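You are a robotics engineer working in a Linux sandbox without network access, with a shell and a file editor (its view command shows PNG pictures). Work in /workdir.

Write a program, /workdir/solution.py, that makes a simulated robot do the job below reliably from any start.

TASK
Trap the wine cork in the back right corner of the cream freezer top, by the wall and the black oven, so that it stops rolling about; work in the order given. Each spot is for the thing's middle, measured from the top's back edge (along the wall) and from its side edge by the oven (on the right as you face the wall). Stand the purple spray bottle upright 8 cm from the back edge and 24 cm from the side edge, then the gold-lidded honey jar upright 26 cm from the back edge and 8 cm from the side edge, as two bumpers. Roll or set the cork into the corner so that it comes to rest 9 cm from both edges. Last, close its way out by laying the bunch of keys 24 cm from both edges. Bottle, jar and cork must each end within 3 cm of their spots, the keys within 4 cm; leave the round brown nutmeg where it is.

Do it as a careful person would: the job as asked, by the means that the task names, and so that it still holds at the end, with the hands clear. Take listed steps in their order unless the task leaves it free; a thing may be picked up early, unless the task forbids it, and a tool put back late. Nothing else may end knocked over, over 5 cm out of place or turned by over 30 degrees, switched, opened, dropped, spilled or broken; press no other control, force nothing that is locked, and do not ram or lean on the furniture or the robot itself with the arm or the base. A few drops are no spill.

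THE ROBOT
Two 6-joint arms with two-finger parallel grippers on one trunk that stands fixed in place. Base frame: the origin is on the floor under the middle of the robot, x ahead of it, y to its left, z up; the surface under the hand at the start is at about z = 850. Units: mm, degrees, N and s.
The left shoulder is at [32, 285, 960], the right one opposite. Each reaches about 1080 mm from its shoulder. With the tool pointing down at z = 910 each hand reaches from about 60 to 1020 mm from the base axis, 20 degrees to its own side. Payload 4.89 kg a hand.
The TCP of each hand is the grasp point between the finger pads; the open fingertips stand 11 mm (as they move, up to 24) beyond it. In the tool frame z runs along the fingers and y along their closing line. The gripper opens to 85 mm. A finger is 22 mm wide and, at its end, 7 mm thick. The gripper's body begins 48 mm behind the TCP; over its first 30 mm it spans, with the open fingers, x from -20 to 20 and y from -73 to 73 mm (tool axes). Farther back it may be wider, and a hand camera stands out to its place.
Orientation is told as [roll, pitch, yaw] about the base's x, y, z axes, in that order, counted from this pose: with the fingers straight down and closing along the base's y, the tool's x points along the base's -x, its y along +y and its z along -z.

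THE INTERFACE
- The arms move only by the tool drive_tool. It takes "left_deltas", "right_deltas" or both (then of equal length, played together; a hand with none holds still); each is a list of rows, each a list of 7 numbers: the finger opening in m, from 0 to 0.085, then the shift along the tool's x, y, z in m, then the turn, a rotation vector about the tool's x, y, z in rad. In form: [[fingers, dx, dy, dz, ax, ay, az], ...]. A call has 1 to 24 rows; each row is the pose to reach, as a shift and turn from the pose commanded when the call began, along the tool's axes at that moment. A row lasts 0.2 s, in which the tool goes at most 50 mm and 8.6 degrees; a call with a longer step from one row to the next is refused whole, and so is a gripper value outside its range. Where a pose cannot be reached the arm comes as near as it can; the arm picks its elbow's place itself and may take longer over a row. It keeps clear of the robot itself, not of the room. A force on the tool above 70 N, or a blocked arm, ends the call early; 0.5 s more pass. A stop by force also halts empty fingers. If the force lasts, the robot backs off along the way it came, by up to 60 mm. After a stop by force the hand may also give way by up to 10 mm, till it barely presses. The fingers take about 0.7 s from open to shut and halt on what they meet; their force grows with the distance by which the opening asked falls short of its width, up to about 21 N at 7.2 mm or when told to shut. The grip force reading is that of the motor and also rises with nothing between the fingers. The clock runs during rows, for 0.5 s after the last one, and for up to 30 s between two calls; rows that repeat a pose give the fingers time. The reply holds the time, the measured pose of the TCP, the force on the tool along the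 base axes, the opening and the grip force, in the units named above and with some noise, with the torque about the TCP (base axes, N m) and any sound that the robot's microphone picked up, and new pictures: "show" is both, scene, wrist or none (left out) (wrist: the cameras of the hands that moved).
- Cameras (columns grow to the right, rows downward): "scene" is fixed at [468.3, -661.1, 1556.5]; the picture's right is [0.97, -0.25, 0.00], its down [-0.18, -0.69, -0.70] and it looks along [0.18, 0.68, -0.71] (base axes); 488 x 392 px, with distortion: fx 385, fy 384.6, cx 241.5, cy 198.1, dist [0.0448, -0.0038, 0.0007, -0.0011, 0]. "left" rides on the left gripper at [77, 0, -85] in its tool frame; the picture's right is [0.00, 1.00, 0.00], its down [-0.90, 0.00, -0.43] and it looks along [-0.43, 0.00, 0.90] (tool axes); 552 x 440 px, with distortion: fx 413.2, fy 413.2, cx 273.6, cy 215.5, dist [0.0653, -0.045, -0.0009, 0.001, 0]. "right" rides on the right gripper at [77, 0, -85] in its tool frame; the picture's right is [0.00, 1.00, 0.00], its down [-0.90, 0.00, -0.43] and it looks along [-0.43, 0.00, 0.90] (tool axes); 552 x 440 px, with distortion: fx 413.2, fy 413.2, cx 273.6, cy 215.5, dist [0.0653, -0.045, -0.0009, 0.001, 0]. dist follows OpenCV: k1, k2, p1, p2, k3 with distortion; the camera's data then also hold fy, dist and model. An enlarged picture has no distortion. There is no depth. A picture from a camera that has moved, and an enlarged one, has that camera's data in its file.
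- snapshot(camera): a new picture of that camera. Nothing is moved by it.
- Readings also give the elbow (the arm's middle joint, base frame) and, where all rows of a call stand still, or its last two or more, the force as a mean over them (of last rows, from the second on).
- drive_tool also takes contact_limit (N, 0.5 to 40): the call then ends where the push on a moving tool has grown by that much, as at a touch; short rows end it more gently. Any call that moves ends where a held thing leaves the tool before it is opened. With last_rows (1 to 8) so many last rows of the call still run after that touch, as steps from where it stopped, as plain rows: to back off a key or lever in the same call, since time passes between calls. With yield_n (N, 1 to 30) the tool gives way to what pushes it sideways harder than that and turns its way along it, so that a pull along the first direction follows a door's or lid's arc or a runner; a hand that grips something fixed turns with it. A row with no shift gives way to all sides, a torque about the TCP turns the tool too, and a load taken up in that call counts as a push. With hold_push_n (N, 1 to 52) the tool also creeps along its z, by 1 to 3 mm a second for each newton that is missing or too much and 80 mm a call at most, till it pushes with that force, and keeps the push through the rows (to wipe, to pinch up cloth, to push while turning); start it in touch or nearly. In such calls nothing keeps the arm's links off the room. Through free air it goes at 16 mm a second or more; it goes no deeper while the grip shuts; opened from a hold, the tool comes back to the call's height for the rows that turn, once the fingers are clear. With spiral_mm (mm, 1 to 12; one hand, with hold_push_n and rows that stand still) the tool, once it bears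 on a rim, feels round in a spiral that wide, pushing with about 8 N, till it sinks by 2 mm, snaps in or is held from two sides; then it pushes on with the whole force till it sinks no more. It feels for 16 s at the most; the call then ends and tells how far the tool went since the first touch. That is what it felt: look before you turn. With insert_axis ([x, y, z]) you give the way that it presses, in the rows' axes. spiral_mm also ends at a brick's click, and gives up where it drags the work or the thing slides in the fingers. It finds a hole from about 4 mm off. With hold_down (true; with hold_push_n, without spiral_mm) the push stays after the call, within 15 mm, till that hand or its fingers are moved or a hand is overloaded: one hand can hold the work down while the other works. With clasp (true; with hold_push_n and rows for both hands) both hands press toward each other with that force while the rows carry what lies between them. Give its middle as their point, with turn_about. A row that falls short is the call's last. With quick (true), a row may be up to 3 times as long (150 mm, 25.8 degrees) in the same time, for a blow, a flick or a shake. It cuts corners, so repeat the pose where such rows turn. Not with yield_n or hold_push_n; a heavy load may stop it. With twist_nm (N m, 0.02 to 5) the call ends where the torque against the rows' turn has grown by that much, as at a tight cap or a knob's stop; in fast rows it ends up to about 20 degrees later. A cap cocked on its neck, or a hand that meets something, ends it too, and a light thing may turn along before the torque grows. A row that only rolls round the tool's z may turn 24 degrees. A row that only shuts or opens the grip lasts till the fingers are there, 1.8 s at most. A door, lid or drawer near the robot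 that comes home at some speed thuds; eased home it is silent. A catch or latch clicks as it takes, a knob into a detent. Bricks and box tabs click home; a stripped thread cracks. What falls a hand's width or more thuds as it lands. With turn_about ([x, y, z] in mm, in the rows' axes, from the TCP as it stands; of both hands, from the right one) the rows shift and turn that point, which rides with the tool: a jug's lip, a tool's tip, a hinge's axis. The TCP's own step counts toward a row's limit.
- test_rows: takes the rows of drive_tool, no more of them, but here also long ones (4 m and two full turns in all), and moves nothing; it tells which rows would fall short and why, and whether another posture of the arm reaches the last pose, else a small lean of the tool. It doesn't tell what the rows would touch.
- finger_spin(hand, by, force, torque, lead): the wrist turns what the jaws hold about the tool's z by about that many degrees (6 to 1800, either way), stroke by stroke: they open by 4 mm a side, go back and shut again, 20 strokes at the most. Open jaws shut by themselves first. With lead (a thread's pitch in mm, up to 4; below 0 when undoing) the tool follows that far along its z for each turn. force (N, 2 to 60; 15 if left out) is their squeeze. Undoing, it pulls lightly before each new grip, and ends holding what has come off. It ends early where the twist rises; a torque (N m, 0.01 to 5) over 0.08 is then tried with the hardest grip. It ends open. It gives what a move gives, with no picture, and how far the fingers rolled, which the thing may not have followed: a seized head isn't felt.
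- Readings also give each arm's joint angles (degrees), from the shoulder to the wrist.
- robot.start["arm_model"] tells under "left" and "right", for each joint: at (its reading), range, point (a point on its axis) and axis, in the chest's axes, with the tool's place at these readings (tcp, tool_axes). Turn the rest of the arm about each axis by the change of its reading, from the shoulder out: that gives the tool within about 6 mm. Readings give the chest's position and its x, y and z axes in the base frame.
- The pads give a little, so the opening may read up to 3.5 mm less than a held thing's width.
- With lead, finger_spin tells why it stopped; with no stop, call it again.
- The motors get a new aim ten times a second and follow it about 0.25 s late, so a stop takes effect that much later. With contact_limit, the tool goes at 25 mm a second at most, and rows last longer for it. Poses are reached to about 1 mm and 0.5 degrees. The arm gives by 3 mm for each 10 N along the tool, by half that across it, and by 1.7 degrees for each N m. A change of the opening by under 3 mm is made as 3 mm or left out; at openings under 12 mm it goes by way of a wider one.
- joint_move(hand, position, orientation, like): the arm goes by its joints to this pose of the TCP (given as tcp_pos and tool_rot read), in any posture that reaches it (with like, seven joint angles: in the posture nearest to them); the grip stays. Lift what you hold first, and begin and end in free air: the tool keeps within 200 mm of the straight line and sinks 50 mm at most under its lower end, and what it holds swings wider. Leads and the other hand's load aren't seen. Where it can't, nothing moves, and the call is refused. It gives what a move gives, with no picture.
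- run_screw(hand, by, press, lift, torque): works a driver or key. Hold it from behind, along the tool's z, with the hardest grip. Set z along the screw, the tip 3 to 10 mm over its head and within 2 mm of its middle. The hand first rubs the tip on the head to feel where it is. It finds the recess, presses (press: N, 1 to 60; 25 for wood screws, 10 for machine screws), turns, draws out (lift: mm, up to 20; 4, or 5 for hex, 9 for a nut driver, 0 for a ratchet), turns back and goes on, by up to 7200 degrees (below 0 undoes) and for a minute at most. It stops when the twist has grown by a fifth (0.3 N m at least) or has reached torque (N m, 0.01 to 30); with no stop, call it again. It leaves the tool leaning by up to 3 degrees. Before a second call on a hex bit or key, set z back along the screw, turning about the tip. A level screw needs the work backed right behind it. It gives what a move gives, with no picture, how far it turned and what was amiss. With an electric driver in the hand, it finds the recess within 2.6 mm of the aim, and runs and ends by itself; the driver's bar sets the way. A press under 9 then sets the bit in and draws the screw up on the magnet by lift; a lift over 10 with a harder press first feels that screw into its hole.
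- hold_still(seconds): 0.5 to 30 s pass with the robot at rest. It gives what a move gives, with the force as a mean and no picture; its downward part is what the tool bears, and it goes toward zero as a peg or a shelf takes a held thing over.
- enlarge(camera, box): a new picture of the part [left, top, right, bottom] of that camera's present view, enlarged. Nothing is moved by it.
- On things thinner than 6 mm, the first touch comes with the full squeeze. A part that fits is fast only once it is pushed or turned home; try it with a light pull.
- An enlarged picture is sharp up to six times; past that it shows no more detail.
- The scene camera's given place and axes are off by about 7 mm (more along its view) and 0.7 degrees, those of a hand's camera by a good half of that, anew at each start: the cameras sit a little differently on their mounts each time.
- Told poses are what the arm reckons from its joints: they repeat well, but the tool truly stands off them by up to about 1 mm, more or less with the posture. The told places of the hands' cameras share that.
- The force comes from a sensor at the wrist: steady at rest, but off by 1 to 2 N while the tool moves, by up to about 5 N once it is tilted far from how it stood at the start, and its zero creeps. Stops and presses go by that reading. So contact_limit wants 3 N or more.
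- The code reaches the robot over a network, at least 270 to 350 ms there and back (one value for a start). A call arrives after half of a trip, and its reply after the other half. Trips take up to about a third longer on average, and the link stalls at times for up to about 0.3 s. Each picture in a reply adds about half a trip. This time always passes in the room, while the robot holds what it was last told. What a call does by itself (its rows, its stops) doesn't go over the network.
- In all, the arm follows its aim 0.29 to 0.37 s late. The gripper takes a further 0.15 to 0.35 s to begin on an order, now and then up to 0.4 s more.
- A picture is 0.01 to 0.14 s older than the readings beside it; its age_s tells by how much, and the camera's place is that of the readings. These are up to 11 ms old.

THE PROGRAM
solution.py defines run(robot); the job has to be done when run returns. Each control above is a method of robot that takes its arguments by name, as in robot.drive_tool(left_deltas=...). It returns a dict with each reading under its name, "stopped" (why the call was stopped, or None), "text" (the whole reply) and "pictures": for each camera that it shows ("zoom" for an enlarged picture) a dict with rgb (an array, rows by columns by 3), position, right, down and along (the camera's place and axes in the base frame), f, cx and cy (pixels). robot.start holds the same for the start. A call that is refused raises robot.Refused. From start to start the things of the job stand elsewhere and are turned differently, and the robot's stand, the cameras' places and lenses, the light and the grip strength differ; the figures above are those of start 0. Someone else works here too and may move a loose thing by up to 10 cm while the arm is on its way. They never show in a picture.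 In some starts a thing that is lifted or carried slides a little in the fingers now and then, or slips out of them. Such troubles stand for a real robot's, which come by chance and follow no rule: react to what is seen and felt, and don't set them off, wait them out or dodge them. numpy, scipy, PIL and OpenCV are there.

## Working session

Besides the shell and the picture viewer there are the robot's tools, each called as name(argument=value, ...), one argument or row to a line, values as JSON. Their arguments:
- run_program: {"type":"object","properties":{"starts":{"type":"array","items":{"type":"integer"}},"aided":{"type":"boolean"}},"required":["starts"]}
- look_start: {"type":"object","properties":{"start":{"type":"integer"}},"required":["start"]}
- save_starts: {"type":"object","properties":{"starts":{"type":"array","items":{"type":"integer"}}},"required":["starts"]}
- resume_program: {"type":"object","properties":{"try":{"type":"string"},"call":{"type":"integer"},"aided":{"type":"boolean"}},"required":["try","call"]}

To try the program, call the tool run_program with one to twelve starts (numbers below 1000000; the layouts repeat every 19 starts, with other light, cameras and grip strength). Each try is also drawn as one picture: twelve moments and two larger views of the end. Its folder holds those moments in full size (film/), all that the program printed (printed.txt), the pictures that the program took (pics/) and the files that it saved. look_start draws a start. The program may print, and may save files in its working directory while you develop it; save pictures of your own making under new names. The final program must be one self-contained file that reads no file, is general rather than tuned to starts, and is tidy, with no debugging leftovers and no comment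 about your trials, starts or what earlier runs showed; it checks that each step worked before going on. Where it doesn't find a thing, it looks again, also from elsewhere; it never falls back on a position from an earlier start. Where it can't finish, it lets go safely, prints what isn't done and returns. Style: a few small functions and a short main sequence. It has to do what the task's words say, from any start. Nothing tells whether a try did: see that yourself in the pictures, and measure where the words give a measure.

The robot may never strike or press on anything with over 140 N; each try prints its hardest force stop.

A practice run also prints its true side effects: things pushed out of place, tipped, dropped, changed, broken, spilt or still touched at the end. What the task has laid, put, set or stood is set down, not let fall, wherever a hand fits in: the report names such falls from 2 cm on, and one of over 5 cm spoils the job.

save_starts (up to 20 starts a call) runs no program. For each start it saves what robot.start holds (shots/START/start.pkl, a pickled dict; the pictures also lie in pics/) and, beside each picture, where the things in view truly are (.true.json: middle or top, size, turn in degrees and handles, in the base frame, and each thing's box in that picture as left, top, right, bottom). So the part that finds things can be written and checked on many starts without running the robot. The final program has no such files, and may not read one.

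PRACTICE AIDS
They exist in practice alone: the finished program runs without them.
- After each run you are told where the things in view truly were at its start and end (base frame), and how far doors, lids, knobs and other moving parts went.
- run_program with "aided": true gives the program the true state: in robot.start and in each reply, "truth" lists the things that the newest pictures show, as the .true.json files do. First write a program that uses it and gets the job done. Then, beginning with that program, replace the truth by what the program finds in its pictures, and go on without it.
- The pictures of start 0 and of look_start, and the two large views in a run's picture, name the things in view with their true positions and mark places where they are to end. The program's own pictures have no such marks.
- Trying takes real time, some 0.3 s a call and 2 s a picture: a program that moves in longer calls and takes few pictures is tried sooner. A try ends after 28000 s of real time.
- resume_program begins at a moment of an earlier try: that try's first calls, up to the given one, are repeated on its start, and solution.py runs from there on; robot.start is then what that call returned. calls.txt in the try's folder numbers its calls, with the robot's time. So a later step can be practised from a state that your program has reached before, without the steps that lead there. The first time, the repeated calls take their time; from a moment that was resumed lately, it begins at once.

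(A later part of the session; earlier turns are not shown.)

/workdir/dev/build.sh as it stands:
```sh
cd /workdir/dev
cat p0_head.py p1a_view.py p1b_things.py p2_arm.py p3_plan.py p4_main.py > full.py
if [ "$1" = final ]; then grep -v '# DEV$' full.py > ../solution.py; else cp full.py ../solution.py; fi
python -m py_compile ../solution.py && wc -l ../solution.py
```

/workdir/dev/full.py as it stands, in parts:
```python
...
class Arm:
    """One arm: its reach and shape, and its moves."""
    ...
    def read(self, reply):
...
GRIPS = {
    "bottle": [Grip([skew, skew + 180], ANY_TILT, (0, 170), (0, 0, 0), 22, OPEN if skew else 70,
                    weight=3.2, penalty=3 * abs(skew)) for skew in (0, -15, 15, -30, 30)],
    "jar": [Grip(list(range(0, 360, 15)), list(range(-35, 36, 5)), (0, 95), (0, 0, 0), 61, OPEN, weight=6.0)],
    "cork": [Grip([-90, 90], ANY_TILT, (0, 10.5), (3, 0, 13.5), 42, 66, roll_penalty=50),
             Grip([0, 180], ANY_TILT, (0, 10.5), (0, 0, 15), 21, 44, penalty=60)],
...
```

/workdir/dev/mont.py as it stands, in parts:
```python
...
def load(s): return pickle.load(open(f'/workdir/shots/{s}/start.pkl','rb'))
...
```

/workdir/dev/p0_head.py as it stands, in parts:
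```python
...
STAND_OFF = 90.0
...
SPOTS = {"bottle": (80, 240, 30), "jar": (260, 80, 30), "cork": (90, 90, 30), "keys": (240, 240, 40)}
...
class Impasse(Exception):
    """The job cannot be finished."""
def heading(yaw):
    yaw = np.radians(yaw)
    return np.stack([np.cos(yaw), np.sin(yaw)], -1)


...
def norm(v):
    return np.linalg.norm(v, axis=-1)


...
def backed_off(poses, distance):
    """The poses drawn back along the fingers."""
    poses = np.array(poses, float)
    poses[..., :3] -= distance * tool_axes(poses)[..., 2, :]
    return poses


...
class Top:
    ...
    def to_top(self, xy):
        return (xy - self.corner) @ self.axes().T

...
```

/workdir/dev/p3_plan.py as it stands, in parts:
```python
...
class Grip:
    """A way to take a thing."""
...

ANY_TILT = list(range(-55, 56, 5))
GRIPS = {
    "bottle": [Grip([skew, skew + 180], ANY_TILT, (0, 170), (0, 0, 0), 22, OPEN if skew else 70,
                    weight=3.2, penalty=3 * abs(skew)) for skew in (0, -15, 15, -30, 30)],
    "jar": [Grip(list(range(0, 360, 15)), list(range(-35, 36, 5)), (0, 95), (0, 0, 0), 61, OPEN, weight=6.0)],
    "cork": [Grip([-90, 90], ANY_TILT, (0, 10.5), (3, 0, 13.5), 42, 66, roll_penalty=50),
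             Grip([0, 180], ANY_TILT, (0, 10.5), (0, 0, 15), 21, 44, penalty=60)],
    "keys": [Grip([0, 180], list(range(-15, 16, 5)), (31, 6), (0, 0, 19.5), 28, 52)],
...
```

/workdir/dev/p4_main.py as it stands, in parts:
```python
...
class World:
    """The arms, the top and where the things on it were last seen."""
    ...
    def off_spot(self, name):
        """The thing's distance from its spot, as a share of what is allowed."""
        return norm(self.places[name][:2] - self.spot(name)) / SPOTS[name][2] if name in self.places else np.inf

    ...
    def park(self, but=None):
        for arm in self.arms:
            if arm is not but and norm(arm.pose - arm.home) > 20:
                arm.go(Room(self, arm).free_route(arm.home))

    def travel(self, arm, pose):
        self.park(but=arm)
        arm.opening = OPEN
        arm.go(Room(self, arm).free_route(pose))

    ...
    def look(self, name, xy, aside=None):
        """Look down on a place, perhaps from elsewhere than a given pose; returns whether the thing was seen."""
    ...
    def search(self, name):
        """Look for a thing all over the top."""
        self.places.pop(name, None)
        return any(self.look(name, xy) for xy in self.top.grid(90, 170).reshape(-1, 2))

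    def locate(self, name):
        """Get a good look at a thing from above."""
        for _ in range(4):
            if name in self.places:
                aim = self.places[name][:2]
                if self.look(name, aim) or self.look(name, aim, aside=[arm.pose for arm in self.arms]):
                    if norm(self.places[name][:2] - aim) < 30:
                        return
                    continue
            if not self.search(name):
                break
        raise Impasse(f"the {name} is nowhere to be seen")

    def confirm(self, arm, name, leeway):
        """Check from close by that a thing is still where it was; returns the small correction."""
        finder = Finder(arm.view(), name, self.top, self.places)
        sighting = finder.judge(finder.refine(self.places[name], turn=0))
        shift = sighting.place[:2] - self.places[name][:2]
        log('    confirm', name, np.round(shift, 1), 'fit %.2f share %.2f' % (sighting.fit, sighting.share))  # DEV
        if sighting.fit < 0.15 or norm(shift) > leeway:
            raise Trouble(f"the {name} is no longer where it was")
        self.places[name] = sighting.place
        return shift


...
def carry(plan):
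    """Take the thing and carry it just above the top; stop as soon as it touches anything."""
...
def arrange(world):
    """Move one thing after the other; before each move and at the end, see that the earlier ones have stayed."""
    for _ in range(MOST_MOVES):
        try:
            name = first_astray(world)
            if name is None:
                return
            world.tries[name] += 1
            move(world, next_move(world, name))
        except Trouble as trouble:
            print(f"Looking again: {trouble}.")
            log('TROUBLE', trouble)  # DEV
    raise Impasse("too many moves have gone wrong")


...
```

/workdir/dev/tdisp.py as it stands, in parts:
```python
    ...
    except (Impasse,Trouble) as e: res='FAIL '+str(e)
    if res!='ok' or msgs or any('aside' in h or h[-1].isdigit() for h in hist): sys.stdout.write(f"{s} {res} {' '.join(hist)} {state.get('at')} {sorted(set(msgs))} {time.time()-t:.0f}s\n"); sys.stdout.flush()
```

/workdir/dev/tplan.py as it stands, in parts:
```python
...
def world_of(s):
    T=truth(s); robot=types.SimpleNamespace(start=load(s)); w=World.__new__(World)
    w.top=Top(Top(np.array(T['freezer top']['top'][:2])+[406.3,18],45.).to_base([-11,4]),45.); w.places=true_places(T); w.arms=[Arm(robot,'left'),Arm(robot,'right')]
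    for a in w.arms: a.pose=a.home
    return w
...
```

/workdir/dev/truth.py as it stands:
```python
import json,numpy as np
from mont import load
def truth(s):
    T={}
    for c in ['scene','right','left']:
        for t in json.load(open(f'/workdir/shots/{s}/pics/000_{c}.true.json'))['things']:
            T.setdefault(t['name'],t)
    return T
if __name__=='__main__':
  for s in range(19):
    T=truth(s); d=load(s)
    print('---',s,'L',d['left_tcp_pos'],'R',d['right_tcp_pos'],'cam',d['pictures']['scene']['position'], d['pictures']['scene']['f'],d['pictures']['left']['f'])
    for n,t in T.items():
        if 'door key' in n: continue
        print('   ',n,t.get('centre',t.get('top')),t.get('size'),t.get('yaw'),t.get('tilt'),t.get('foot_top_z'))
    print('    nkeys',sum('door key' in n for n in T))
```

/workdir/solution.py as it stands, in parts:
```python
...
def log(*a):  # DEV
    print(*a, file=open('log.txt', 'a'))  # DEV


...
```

```bash
cd /workdir/dev; python - <<'E'
s=open('p4_main.py').read()
a=s.index('    def locate(self, name):'); b=s.index('    def confirm(')
s=s[:a]+'''    def locate(self, name):
        """Get a good look at a thing from above; if it is not where it was, look from elsewhere."""
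        for _ in range(3):
            aim = self.places[name][:2] if name in self.places else None
            if aim is not None and (self.look(name, aim) or self.look(name, aim, [arm.pose for arm in self.arms])):
                if norm(self.places[name][:2] - aim) < 30:
                    return
            elif not self.search(name):
                raise Impasse(f"the {name} is nowhere to be seen")

'''+s[b:]
open('p4_main.py','w').write(s)
E
sh build.sh
cat > tslip.py <<'E'
import sys
from tplan import *
import tplan
G=vars(tplan); G['log']=lambda *a:None
def go(self,way,step=40,**k): self.pose=np.array(way[-1],float)
Arm.go=go; Arm.view=lambda self:None
World.observe=lambda self,views,wanted=None: True
rng=np.random.default_rng(int(sys.argv[1]))
RAD=dict(bottle=35,jar=37,cork=15,keys=55,nutmeg=11)
for k in range(int(sys.argv[2])):
    s=int(rng.integers(19)); w=world_of(s); w.tries=dict.fromkeys(SPOTS,0); hist=[]; state=dict(n=0)
    who=rng.choice(sys.argv[3].split(','))
    def mv(world,plan):
        so=backed_off(plan.pick,STAND_OFF); world.travel(plan.arm,so); end=plan.put; slip=plan.name==who and not state['n']
        if slip:
            state['n']=1; L=np.concatenate([[0],np.cumsum(norm(np.diff(plan.carry[:,:2],axis=0))+1e-3)]); t=rng.uniform(0,L[-1])
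            end=np.array([np.interp(t,L,c) for c in plan.carry.T])
        pl=world.places[plan.name]; turn=end[3]-plan.pick[3]
        p=np.array([*end[:2]+(pl[:2]-plan.pick[:2])@heading([turn,turn+90]),pl[2]+turn])
        if slip:
            for _ in range(100):
                q=p+[*rng.normal(0,6,2),rng.normal(0,8)]
                if who=='cork': q[:2]+=rng.uniform(-30,30)*heading(p[2])
                if all(norm(q[:2]-o[:2])>RAD[who]+RAD[n] for n,o in world.places.items() if n!=who): break
            p=q; state['at']=np.round([*world.top.to_top(p[:2]),p[2]]); hist.append('!')
        world.places[plan.name]=p
        plan.arm.pose=backed_off(end,STAND_OFF); hist.append(plan.name+str(GRIPS[plan.name].index(plan.grip) or '')+('' if slip or world.off_spot(plan.name)<.3 else '>aside'))
    G['move']=mv; msgs=[]; G['print']=lambda m: msgs.append(m); G['MOST_MOVES']=10; t=time.time()
    try: arrange(w); w.park(); res='ok'
    except (Impasse,Trouble) as e: res='FAIL '+str(e)
    sys.stdout.write(f"{s} {res} {' '.join(hist)} {state.get('at')} {sorted(set(msgs))} {time.time()-t:.0f}s\n"); sys.stdout.flush()
E
(timeout 560 python tslip.py 1 200 cork > /tmp/d1.txt 2>&1 & timeout 560 python tslip.py 2 200 bottle,jar,keys > /tmp/d2.txt 2>&1; wait); wc -l /tmp/d?.txt; cat /tmp/d1.txt /tmp/d2.txt | grep -v "^[0-9]* ok.*\[\] [0-9]*s" | cut -c1-260; echo; grep -h "aside\|cork1" /tmp/d1.txt /tmp/d2.txt | grep " ok " | cut -c1-200
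```

```text
937 ../solution.py
  200 /tmp/d1.txt
  200 /tmp/d2.txt
  400 total
6 FAIL too many moves have gone wrong bottle jar ! cork [ -92. -126.  -76.] ['Looking again: there is no way to move the cork.'] 4s
4 FAIL too many moves have gone wrong bottle3 jar ! cork [-117. -155.  -69.] ['Looking again: there is no way to move the cork.'] 5s
5 FAIL too many moves have gone wrong bottle3 jar ! cork [-110. -159.  -53.] ['Looking again: there is no way to move the cork.'] 6s
11 FAIL too many moves have gone wrong bottle jar ! cork [-102.  -71.  291.] ['Looking again: there is no way to move the cork.'] 5s
4 FAIL too many moves have gone wrong bottle3 jar ! cork [ -86. -113.  -85.] ['Looking again: there is no way to move the cork.'] 5s
0 FAIL too many moves have gone wrong bottle jar ! cork [-106. -143.  115.] ['Looking again: there is no way to move the cork.'] 5s
13 FAIL too many moves have gone wrong bottle jar ! cork [ -99. -132.  293.] ['Looking again: there is no way to move the cork.'] 6s

10 ok bottle jar ! cork cork1 keys [-220. -165.  119.] [] 1s
18 ok bottle jar ! cork cork1 keys [-286. -146.  -48.] [] 2s
15 ok bottle2 jar ! cork cork1 keys [-189. -160.  163.] [] 2s
10 ok bottle jar ! cork cork>aside keys [-116.  -98.  117.] [] 2s
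6 ok bottle jar ! cork cork1 keys [-239. -173.  -64.] [] 2s
4 ok bottle3 jar ! cork cork>aside keys [-106. -119.  -53.] [] 1s
18 ok bottle jar ! cork cork1 keys [-293. -148.  -34.] [] 2s
```

```bash
cd /workdir/dev; python - <<'E'
def sub(f,a,b):
    s=open(f).read(); assert s.count(a)==1,(f,a,s.count(a)); open(f,'w').write(s.replace(a,b))
sub('p3_plan.py','''             Grip([0, 180], ANY_TILT, (0, 10.5), (0, 0, 15), 21, 44, penalty=60)],''','''             *(Grip([skew, skew + 180], ANY_TILT, (0, 10.5), (0, 0, 15), 21, 44 + abs(skew) / 2,
                    penalty=60 + 3 * abs(skew)) for skew in SKEWS)],''')
sub('p3_plan.py','for skew in (0, -15, 15, -30, 30)],','for skew in SKEWS],')
sub('p3_plan.py','ANY_TILT = list(range(-55, 56, 5))\n','ANY_TILT = list(range(-55, 56, 5))\nSKEWS = (0, -15, 15, -30, 30)       # a light thing turns into line as the fingers close\n')
E
sh build.sh
(timeout 560 python tslip.py 1 200 cork > /tmp/d1.txt 2>&1 & timeout 560 python tslip.py 3 200 cork > /tmp/d2.txt 2>&1; wait); wc -l /tmp/d?.txt; cat /tmp/d1.txt /tmp/d2.txt | grep -v "^[0-9]* ok.*\[\] [0-9]*s" | cut -c1-260; echo; grep -h "aside\|cork[1-9]" /tmp/d1.txt /tmp/d2.txt | grep " ok " | cut -c1-200
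```

```text
939 ../solution.py
  200 /tmp/d1.txt
  200 /tmp/d2.txt
  400 total
5 FAIL too many moves have gone wrong bottle3 jar ! cork [-110. -159.  -53.] ['Looking again: there is no way to move the cork.'] 13s
11 FAIL too many moves have gone wrong bottle jar ! cork [-102.  -71.  291.] ['Looking again: there is no way to move the cork.'] 12s
4 FAIL too many moves have gone wrong bottle3 jar ! cork [ -86. -113.  -85.] ['Looking again: there is no way to move the cork.'] 12s
13 FAIL too many moves have gone wrong bottle jar ! cork [ -99. -132.  293.] ['Looking again: there is no way to move the cork.'] 12s
11 FAIL too many moves have gone wrong bottle jar ! cork [ -89. -129.  291.] ['Looking again: there is no way to move the cork.'] 13s
11 FAIL too many moves have gone wrong bottle jar ! cork [-120.  -96.  300.] ['Looking again: there is no way to move the cork.'] 11s
8 FAIL too many moves have gone wrong bottle jar ! cork [ -85. -132.  118.] ['Looking again: there is no way to move the cork.'] 10s

6 ok bottle jar ! cork cork4 keys [ -92. -126.  -76.] [] 1s
4 ok bottle3 jar ! cork cork4>aside cork keys [-117. -155.  -69.] [] 3s
10 ok bottle jar ! cork cork3 keys [-220. -165.  119.] [] 1s
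18 ok bottle jar ! cork cork1 keys [-286. -146.  -48.] [] 2s
15 ok bottle2 jar ! cork cork1 keys [-189. -160.  163.] [] 1s
10 ok bottle jar ! cork cork>aside keys [-116.  -98.  117.] [] 2s
6 ok bottle jar ! cork cork1 keys [-239. -173.  -64.] [] 2s
4 ok bottle3 jar ! cork cork>aside keys [-106. -119.  -53.] [] 1s
18 ok bottle jar ! cork cork1 keys [-293. -148.  -34.] [] 2s
0 ok bottle jar ! cork cork4 keys [-106. -143.  115.] [] 2s
9 ok bottle jar ! cork cork1 keys [-222. -187.  -39.] [] 1s
18 ok bottle jar ! cork cork1 keys [-280. -150.  -49.] [] 2s
18 ok bottle jar ! cork cork1 keys [-296. -147.  -40.] [] 2s
6 ok bottle jar ! cork cork1 keys [-232. -185.  -62.] [] 2s
6 ok bottle jar ! cork cork1 keys [-231. -182.  -59.] [] 2s
16 ok bottle jar ! cork cork3 keys [-215. -175.  308.] [] 2s
```

```bash
cd /workdir/dev; sed -i 's/heading(p\[2\])$/heading(p[2]+90)/' tslip.py; grep -n "uniform(-30" tslip.py; (timeout 560 python tslip.py 1 250 cork > /tmp/d1.txt 2>&1 & timeout 560 python tslip.py 3 250 cork > /tmp/d2.txt 2>&1; wait); wc -l /tmp/d?.txt; cat /tmp/d1.txt /tmp/d2.txt | grep -v "^[0-9]* ok.*\[\] [0-9]*s" | cut -c1-260; echo; grep -h "aside\|cork[1-9]" /tmp/d1.txt /tmp/d2.txt | grep " ok " | cut -c1-200
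```

```text
23:                if who=='cork': q[:2]+=rng.uniform(-30,30)*heading(p[2]+90)
  250 /tmp/d1.txt
  250 /tmp/d2.txt
  500 total
11 FAIL too many moves have gone wrong bottle jar ! cork [ -96. -155.  298.] ['Looking again: there is no way to move the cork.'] 12s
5 FAIL too many moves have gone wrong bottle3 jar ! cork [-113. -188.  -51.] ['Looking again: there is no way to move the cork.'] 13s
5 FAIL too many moves have gone wrong bottle3 jar ! cork [-100. -170.  -47.] ['Looking again: there is no way to move the cork.'] 13s
4 ok bottle3 jar ! cork keys [ -79. -108.  -75.] ['Looking again: there is no way to move the cork.'] 7s
5 FAIL too many moves have gone wrong bottle3 jar ! cork [ -72. -113.  -76.] ['Looking again: there is no way to move the cork.'] 13s

18 ok bottle jar ! cork cork1 keys [-259. -173.  -48.] [] 2s
15 ok bottle2 jar ! cork cork1 keys [-210. -173.  170.] [] 1s
13 ok bottle jar ! cork cork4 keys [-107. -120.  279.] [] 1s
18 ok bottle jar ! cork cork1 keys [-272. -159.  -56.] [] 2s
4 ok bottle3 jar ! cork cork>aside keys [-115. -116.  -53.] [] 1s
18 ok bottle jar ! cork cork1 keys [-288. -152.  -34.] [] 2s
3 ok bottle jar ! cork cork1 keys [-178. -182.   -6.] [] 2s
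0 ok bottle jar ! cork cork4 keys [ -95. -112.  101.] [] 2s
16 ok bottle jar ! cork cork1 keys [-219. -187.  312.] [] 1s
6 ok bottle jar ! cork cork4 keys [-106. -134.  -67.] [] 1s
5 ok bottle3 jar ! cork cork>aside cork keys [-203. -347.  -42.] [] 5s
18 ok bottle jar ! cork cork3 keys [-285. -139.  -62.] [] 2s
18 ok bottle jar ! cork cork1 keys [-255. -176.  -49.] [] 2s
18 ok bottle jar ! cork cork1 keys [-289. -152.  -40.] [] 2s
3 ok bottle jar ! cork cork1 keys [-404. -143.   16.] [] 2s
```

```bash
cd /workdir/dev; cat p4_main.py | sed -n 1,260p
```

```text
# ---------------------------------------------------------------- keeping track

class World:
    """The arms, the top and where the things on it were last seen."""

    def __init__(self, robot):
        self.arms = [Arm(robot, "left"), Arm(robot, "right")]
        self.places, self.tries = {}, dict.fromkeys(SPOTS, 0)
        views = [View(robot.start["pictures"][arm.side], arm) for arm in self.arms]
        self.top, _ = fit_top(views, rough_top(views), 22)

    def spot(self, name):
        return self.top.to_base([EDGE_MARGIN - SPOTS[name][0], -SPOTS[name][1]])

    def off_spot(self, name):
        """The thing's distance from its spot, as a share of what is allowed."""
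        return norm(self.places[name][:2] - self.spot(name)) / SPOTS[name][2] if name in self.places else np.inf

    def astray(self):
        """The things that are not well on their spots; the more tries, the more of the tolerance may be used."""
        return [name for name in SPOTS if self.off_spot(name) > min(0.4 + 0.05 * self.tries[name], 0.7)]

    def park(self, but=None):
        for arm in self.arms:
            if arm is not but and norm(arm.pose - arm.home) > 20:
                arm.go(Room(self, arm).free_route(arm.home))

    def travel(self, arm, pose):
        self.park(but=arm)
        arm.opening = OPEN
        arm.go(Room(self, arm).free_route(pose))

    def tour(self, arm, shift):
        """Views of the whole top and its edges."""
        for x, y, z, yaw, tilt in SURVEY:
            pose = np.array([x, y * arm.mirror, z, yaw * arm.mirror, tilt], float)
            pose[:2] += self.top.to_base(shift - TOP_SIZE / 2)
            poses = np.repeat([pose], 30, 0)
            poses[:, :2] = np.linspace(pose[:2], arm.home[:2], 30)
            for pose in poses[Room(self, arm).clearance(poses) > 30][:1]:
                self.travel(arm, pose)
                yield arm.view()

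    def survey(self):
        """Measure the top, calibrate the cameras on it and see where everything is."""
        for arm in self.arms:
            arm.go([[*arm.pose[:2], arm.home[2], 0, 0], arm.home])
        views = []
        for shift in ([0, 0], [60, -60], [-40, 60]):
            views += [view for arm in self.arms for view in self.tour(arm, shift)]
            for reach in (20, 8, 5):
                self.top, support = fit_top(views, self.top, reach)
            if support >= 25:
                break
        else:
            raise Impasse("the edges of the top are not to be made out")
        for arm in self.arms:
            arm.cream = np.median(np.vstack([view.top_colours(self.top) for view in views if view.arm is arm]), 0)
        self.observe(views)
        for name in PARTS:
            if name not in self.places:
                self.search(name)

    def observe(self, views, wanted=None):
        """Note where the things are; returns whether the wanted one was seen."""
        seen = False
        for name in PARTS:
            sightings = [s for view in views for s in Finder(view, name, self.top, self.places).sightings()]
            best = max(sightings, key=Sighting.grade, default=None)
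            if best: log('   ', name, np.round(best.place, 1), 'uv', np.round(self.top.to_top(best.place[:2])), 'fit %.2f share %.2f' % (best.fit, best.share))  # DEV
            if best is None or best.grade() < LEAST_GRADE[name]:
                continue
            if name == wanted or name not in self.places:
                self.places[name], seen = best.place, seen or name == wanted
            elif best.grade() > LEAST_GRADE[name] + 0.2 and norm(best.place[:2] - self.places[name][:2]) > 15:
                log('OTHER MOVED', name, np.round(self.places[name]), np.round(best.place))  # DEV
                self.places[name] = best.place
        return seen

    def look(self, name, xy, aside=None):
        """Look down on a place, perhaps from elsewhere than a given pose; returns whether the thing was seen."""
        options = [option for arm in self.arms for option in viewpoints(self, arm, on_top(xy, BULK[name][1]))
                   if aside is None or min(norm(option[2][:3] - pose[:3]) for pose in aside) > 110]
        if not options:
            return False
        _, arm, pose = min(options, key=lambda option: option[0])
        self.travel(arm, pose)
        return self.observe([arm.view()], name)

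    def search(self, name):
        """Look for a thing all over the top."""
        self.places.pop(name, None)
        return any(self.look(name, xy) for xy in self.top.grid(90, 170).reshape(-1, 2))

    def locate(self, name):
        """Get a good look at a thing from above; if it is not where it was, look from elsewhere."""
        for _ in range(3):
            aim = self.places[name][:2] if name in self.places else None
            if aim is not None and (self.look(name, aim) or self.look(name, aim, [arm.pose for arm in self.arms])):
                if norm(self.places[name][:2] - aim) < 30:
                    return
            elif not self.search(name):
                raise Impasse(f"the {name} is nowhere to be seen")

    def confirm(self, arm, name, leeway):
        """Check from close by that a thing is still where it was; returns the small correction."""
        finder = Finder(arm.view(), name, self.top, self.places)
        sighting = finder.judge(finder.refine(self.places[name], turn=0))
        shift = sighting.place[:2] - self.places[name][:2]
        log('    confirm', name, np.round(shift, 1), 'fit %.2f share %.2f' % (sighting.fit, sighting.share))  # DEV
        if sighting.fit < 0.15 or norm(shift) > leeway:
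            raise Trouble(f"the {name} is no longer where it was")
        self.places[name] = sighting.place
        return shift


# ---------------------------------------------------------------- the job

def next_move(world, name):
    """A move to the thing's spot; failing that, one that clears its way or brings it within better reach."""
    plan = plan_move(world, name, world.spot(name))
    if plan:
        return plan
    ends = np.array([world.spot(name), world.places[name][:2]])
    in_way = [other for other in SPOTS if other != name and other in world.places and world.off_spot(other) > 1
              and norm(ends - world.places[other][:2]).min() < BULK[name][0] + BULK[other][0] + 50]
    for thing in [*in_way, name]:
        world.locate(thing)
        plan = next(filter(None, (plan_move(world, thing, spot) for spot in free_spots(world, thing))), None)
        if plan:
            return plan
    raise Trouble(f"there is no way to move the {name}")


def reach_for(world, plan):
    """Bring the open fingers round the thing, watching that it stays where it is."""
    arm = plan.arm
    shift = world.confirm(arm, plan.name, 12)
    plan.pick[:2] += shift
    plan.carry[0, :2] += shift
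    arm.opening = plan.grip.opening
    arm.go([backed_off(plan.pick, 35)], 20)
    world.confirm(arm, plan.name, 7)
    arm.go([plan.pick], 5, contact_limit=6)
    world.confirm(arm, plan.name, 7)


def check_held(plan):
    if not plan.arm.holding or abs(plan.arm.width - plan.grip.width) > 6:
        raise Trouble(f"the {plan.name} is not properly in the fingers")


def carry(plan):
    """Take the thing and carry it just above the top; stop as soon as it touches anything."""
    arm = plan.arm
    empty = arm.weigh()
    arm.grip(0)
    check_held(plan)
    arm.go(plan.carry[:1], 10)
    check_held(plan)
    if plan.grip.weight and arm.weigh() - empty < plan.grip.weight / 2:
        raise Trouble(f"the {plan.name} did not come off the top")
    arm.go(plan.carry[1:], 15, contact_limit=3 if plan.grip.weight else 6)
    check_held(plan)


def set_down(world, plan):
    """Lower whatever is held until it touches the top, and note where the thing is now."""
    arm, place = plan.arm, world.places[plan.name]
    if arm.holding:
        arm.drive([[*arm.pose[:2], min(plan.pick[2], plan.put[2]) - 4, *arm.pose[3:]]], 2.5, contact_limit=4)
    turn = arm.pose[3] - plan.pick[3]
    xy = arm.pose[:2] + (place[:2] - plan.pick[:2]) @ heading([turn, turn + 90])
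    world.places[plan.name] = np.array([*xy, place[2] + turn])


def let_go(world, plan):
    """Open the hand and draw it back along its fingers, or upward where there is no room for that."""
    arm = plan.arm
    arm.grip(plan.grip.opening)
    back = backed_off(arm.pose, STAND_OFF)
    free = Room(world, arm, arm.opening, plan.name).clearance(np.linspace(arm.pose, back, 5)).min() > -3
    arm.go([back if free else raised(arm.pose, 50)], 20)


def move(world, plan):
    """Carry out a plan; whatever happens, it ends with the thing on the top and the hand drawn back."""
    stand_off = backed_off(plan.pick, STAND_OFF)
    world.travel(plan.arm, stand_off)
    try:
        reach_for(world, plan)
    except Trouble:
        plan.arm.go([stand_off], 20)
        raise
    try:
        carry(plan)
    finally:
        set_down(world, plan)
        let_go(world, plan)


def first_astray(world):
    """Look at the things in the order of work, as far as the first that is not on its spot."""
    for name in SPOTS:
        world.locate(name)
        log('OFF', name, round(world.off_spot(name) * SPOTS[name][2], 1))  # DEV
        if name in world.astray():
            break
    return next(iter(world.astray()), None)


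def arrange(world):
    """Move one thing after the other; before each move and at the end, see that the earlier ones have stayed."""
    for _ in range(MOST_MOVES):
        try:
            name = first_astray(world)
            if name is None:
                return
            world.tries[name] += 1
            move(world, next_move(world, name))
        except Trouble as trouble:
            print(f"Looking again: {trouble}.")
            log('TROUBLE', trouble)  # DEV
    raise Impasse("too many moves have gone wrong")


def run(robot):
    world = World(robot)
    try:
        world.survey()
        arrange(world)
    except (Impasse, Trouble, robot.Refused) as trouble:
        print(f"Stopped: {trouble}. Not known to be in place: {', '.join(world.astray()) or 'nothing'}.")
    finally:  # DEV
        import pickle; pickle.dump((SHOTS, world.top.corner, world.top.yaw), open('views.pkl', 'wb'))  # DEV
    try:
        world.park()
    except (Trouble, robot.Refused) as trouble:
        print(f"The hands are not parked: {trouble}.")
```

```bash
cd /workdir/dev; sh build.sh; cat >> ../solution.py <<'E'


_run, _survey, _plan = run, World.survey, plan_move
def run(robot):
    k = int(round(robot.start["left_tcp_pos"][0] * 10)) % 3
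    GRIPS["cork"][:] = [GRIPS["cork"][i] for i in ([1], [2, 3, 1], [4, 5, 1])[k]]
    for g in GRIPS["cork"]: g.penalty = 0 if g.yaws[0] else 500
    log('FORCED', k)
    def survey(self):
        _survey(self)
        self.places[("bottle", "jar", "keys")[k]][:2] += [-150, 90] if k == 0 else [120, -120]
        self.places["cork"][:2] += [-100, 180]
    World.survey = survey
    once = set()
    def pm(world, name, goal):
        if name == ("jar", "keys", "bottle")[k] and not once:
            once.add(1)
            return None
        return _plan(world, name, goal)
    globals()["plan_move"] = pm
    _run(robot)
E
python - <<'E'
import sys; sys.path.insert(0,'/workdir/dev')
from truth import *
print({s:int(round(load(s)['left_tcp_pos'][0]*10))%3 for s in range(19)})
E
```

```text
939 ../solution.py
{0: 2, 1: 1, 2: 1, 3: 1, 4: 2, 5: 0, 6: 2, 7: 1, 8: 1, 9: 2, 10: 1, 11: 2, 12: 0, 13: 0, 14: 0, 15: 1, 16: 1, 17: 2, 18: 0}
```

run_program(
  starts=[14,16,17],
)

```text
start 14: the program ran to its end; ended at 465 s after 160 calls; force stops 0; side effects: none; picture: runs/010_start14/film.png
truly, at the start (base frame, mm): spray bottle middle [780.0, -128.0, 943.0], turned -72.0 degrees; freezer top top [697.0, -74.0, 850.0], turned -135.0 degrees; honey jar middle [589.0, -296.0, 900.0], turned -45.0 degrees; cork middle [534.0, -221.0, 860.0], turned 7.0 degrees; key bunch middle [581.0, 14.0, 856.0], turned -75.0 degrees; third door key middle [615.0, 5.0, 858.0], turned to -0.0 degrees (shut -14.0, open 14.0); first door key middle [619.0, -1.0, 851.0], turned to 0.0 degrees (shut -14.0, open 14.0); seventh door key middle [556.0, -23.0, 851.0], turned to 0.0 degrees (shut -14.0, open 14.0); second door key middle [621.0, -10.0, 855.0], turned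 to -0.0 degrees (shut -14.0, open 14.0); eighth door key middle [560.0, -29.0, 855.0], turned to 0.0 degrees (shut -14.0, open 14.0); sixth door key middle [603.0, -38.0, 858.0], turned to 0.0 degrees (shut -14.0, open 14.0); fifth door key middle [592.0, -42.0, 855.0], turned to 0.0 degrees (shut -14.0, open 14.0); fourth door key middle [598.0, -40.0, 851.0], turned to 0.0 degrees (shut -14.0, open 14.0); nutmeg middle [732.0, -335.0, 858.0], turned -135.0 degrees
truly, at the end (base frame, mm): spray bottle middle [876.0, 51.0, 943.0], turned -15.0 degrees; freezer top top [697.0, -74.0, 850.0], turned -135.0 degrees; honey jar middle [864.0, -188.0, 900.0], turned -47.0 degrees; cork middle [977.0, -62.0, 861.0], turned 105.0 degrees; key bunch middle [758.0, -49.0, 856.0], turned -65.0 degrees
truly, parts that move: third door key turns from -14 (shut) to 14 (open) degrees: -0 at the start, -0 to -0 on the way, -0 at the end; first door key turns from -14 (shut) to 14 (open) degrees: 0 at the start, -0.2 to 0 on the way, -0.2 at the end; seventh door key turns from -14 (shut) to 14 (open) degrees: 0 at the start, -0.8 to 0 on the way, -0.8 at the end; second door key turns from -14 (shut) to 14 (open) degrees: -0 at the start, -0.1 to -0 on the way, -0.1 at the end; eighth door key turns from -14 (shut) to 14 (open) degrees: 0 at the start, 0 to 0 on the way, -0 at the end; sixth door key turns from -14 (shut) to 14 (open) degrees: 0 at the start, -0.1 to 0 on the way, -0.1 at the end; fifth door key turns from -14 (shut) to 14 (open) degrees: 0 at the start, -0.1 to 0 on the way, -0.1 at the end; fourth door key turns from -14 (shut) to 14 (open) degrees: 0 at the start, -0.2 to 0 on the way, -0.2 at the end
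Looking again: the cork is no longer where it was.

start 16: the program ran to its end; ended at 1150 s after 448 calls; force stops 0; side effects: none; picture: runs/010_start16/film.png
truly, at the start (base frame, mm): spray bottle middle [976.0, -23.0, 943.0], turned -147.0 degrees; freezer top top [697.0, -4.0, 850.0], turned -135.0 degrees; honey jar middle [559.0, -149.0, 900.0], turned 147.0 degrees; cork middle [708.0, -163.0, 860.0], turned 178.0 degrees; key bunch middle [722.0, 211.0, 856.0], turned -105.0 degrees; nutmeg middle [736.0, -269.0, 858.0], turned -135.0 degrees; eighth door key middle [683.0, 185.0, 855.0], turned to 0.0 degrees (shut -14.0, open 14.0); seventh door key middle [683.0, 192.0, 851.0], turned to 0.0 degrees (shut -14.0, open 14.0); fifth door key middle [703.0, 158.0, 855.0], turned to 0.0 degrees (shut -14.0, open 14.0); sixth door key middle [715.0, 156.0, 858.0], turned to 0.0 degrees (shut -14.0, open 14.0); fourth door key middle [710.0, 156.0, 851.0], turned to 0.0 degrees (shut -14.0, open 14.0); third door key middle [747.0, 186.0, 858.0], turned to -0.0 degrees (shut -14.0, open 14.0); second door key middle [745.0, 170.0, 855.0], turned to -0.0 degrees (shut -14.0, open 14.0); first door key middle [748.0, 179.0, 851.0], turned to 0.0 degrees (shut -14.0, open 14.0)
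truly, at the end (base frame, mm): spray bottle middle [880.0, 124.0, 943.0], turned -145.0 degrees; freezer top top [697.0, -4.0, 850.0], turned -135.0 degrees; honey jar middle [865.0, -121.0, 900.0], turned 144.0 degrees; cork middle [708.0, -163.0, 860.0], turned 178.0 degrees; key bunch middle [722.0, 211.0, 856.0], turned -105.0 degrees
truly, parts that move: eighth door key turns from -14 (shut) to 14 (open) degrees: 0 at the start, 0 to 0 on the way, 0 at the end; seventh door key turns from -14 (shut) to 14 (open) degrees: 0 at the start, 0 to 0 on the way, 0 at the end; fifth door key turns from -14 (shut) to 14 (open) degrees: 0 at the start, 0 to 0 on the way, 0 at the end; sixth door key turns from -14 (shut) to 14 (open) degrees: 0 at the start, 0 to 0 on the way, 0 at the end; fourth door key turns from -14 (shut) to 14 (open) degrees: 0 at the start, 0 to 0 on the way, 0 at the end; third door key turns from -14 (shut) to 14 (open) degrees: -0 at the start, -0 to -0 on the way, -0 at the end; second door key turns from -14 (shut) to 14 (open) degrees: -0 at the start, -0 to -0 on the way, -0 at the end; first door key turns from -14 (shut) to 14 (open) degrees: 0 at the start, 0 to 0 on the way, 0 at the end
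Looking again: the cork is no longer where it was.
Looking again: the cork is no longer where it was.
Looking again: the cork is no longer where it was.
Looking again: the cork is no longer where it was.
Looking again: the cork is no longer where it was.
Looking again: the cork is no longer where it was.
Looking again: the cork is no longer where it was.
Looking again: the cork is no longer where it was.
Looking again: the cork is no longer where it was.
Looking again: the cork is no longer where it was.
Looking again: the cork is no longer where it was.
Looking again: the cork is no longer where it was.
Looking again: the cork is no longer where it was.
Looking again: the cork is no longer where it was.
Looking again: the cork is no longer where it was.
Looking again: the cork is no longer where it was.
Looking again: the cork is no longer where it was.
Looking again: the cork is no longer where it was.
Looking again: the cork is no longer where it was.
Looking again: the cork is no longer where it was.
Looking again: the cork is no longer where it was.
Looking again: the cork is no longer where it was.
Looking again: the cork is no longer where it was.
Stopped: too many moves have gone wrong. Not known to be in place: cork, keys.

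start 17: the program ran to its end; ended at 368 s after 144 calls; force stops 0; side effects: honey tipped; picture: runs/010_start17/film.png
truly, at the start (base frame, mm): spray bottle middle [741.0, 4.0, 943.0], turned -85.0 degrees; freezer top top [661.0, -39.0, 850.0], turned -135.0 degrees; honey jar middle [347.0, -30.0, 900.0], turned -170.0 degrees; cork middle [420.0, -178.0, 860.0], turned 94.0 degrees; key bunch middle [708.0, 190.0, 856.0], turned -91.0 degrees; nutmeg middle [711.0, -237.0, 858.0], turned -135.0 degrees; eighth door key middle [676.0, 154.0, 855.0], turned to 0.0 degrees (shut -14.0, open 14.0); seventh door key middle [674.0, 160.0, 851.0], turned to 0.0 degrees (shut -14.0, open 14.0); fifth door key middle [703.0, 133.0, 855.0], turned to 0.0 degrees (shut -14.0, open 14.0); sixth door key middle [715.0, 134.0, 858.0], turned to 0.0 degrees (shut -14.0, open 14.0); fourth door key middle [710.0, 132.0, 851.0], turned to 0.0 degrees (shut -14.0, open 14.0); third door key middle [739.0, 171.0, 858.0], turned to -0.0 degrees (shut -14.0, open 14.0); second door key middle [740.0, 156.0, 855.0], turned to -0.0 degrees (shut -14.0, open 14.0); first door key middle [741.0, 165.0, 851.0], turned to 0.0 degrees (shut -14.0, open 14.0)
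truly, at the end (base frame, mm): spray bottle middle [836.0, 86.0, 943.0], turned 15.0 degrees; freezer top top [661.0, -39.0, 850.0], turned -135.0 degrees; honey jar middle [587.0, -75.0, 886.0], turned 163.0 degrees; cork middle [420.0, -178.0, 860.0], turned 94.0 degrees; key bunch middle [666.0, 187.0, 856.0], turned -91.0 degrees
truly, parts that move: eighth door key turns from -14 (shut) to 14 (open) degrees: 0 at the start, 0 to 0.3 on the way, 0.3 at the end; seventh door key turns from -14 (shut) to 14 (open) degrees: 0 at the start, -0.1 to 1.2 on the way, 1.2 at the end; fifth door key turns from -14 (shut) to 14 (open) degrees: 0 at the start, 0 to 0.9 on the way, 0.7 at the end; sixth door key turns from -14 (shut) to 14 (open) degrees: 0 at the start, -0.2 to 0.3 on the way, 0.3 at the end; fourth door key turns from -14 (shut) to 14 (open) degrees: 0 at the start, -0.3 to 12.9 on the way, 12.9 at the end; third door key turns from -14 (shut) to 14 (open) degrees: -0 at the start, -0.6 to -0 on the way, -0.6 at the end; second door key turns from -14 (shut) to 14 (open) degrees: -0 at the start, -0.6 to -0 on the way, -0.5 at the end; first door key turns from -14 (shut) to 14 (open) degrees: 0 at the start, -0.2 to 11.9 on the way, 11.9 at the end
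Looking again: the left arm stopped: stopped in row 5 (left hand): the held thing left the tool; the commanded pose is now the measured one.
Looking again: the left arm stopped: stopped in row 11 (left hand): the force on the tool changed by as much as was asked; the commanded pose now lies on the row's line, as far along as the tool got.
Looking again: the right arm stopped: stopped in row 16 (right hand): the force on the tool changed by as much as was asked; the commanded pose now lies on the row's line, as far along as the tool got.
Looking again: the right arm stopped: stopped in row 5 (right hand): the force on the tool changed by as much as was asked; the commanded pose now lies on the row's line, as far along as the tool got.
Stopped: the jar is nowhere to be seen. Not known to be in place: jar, cork, keys.
```

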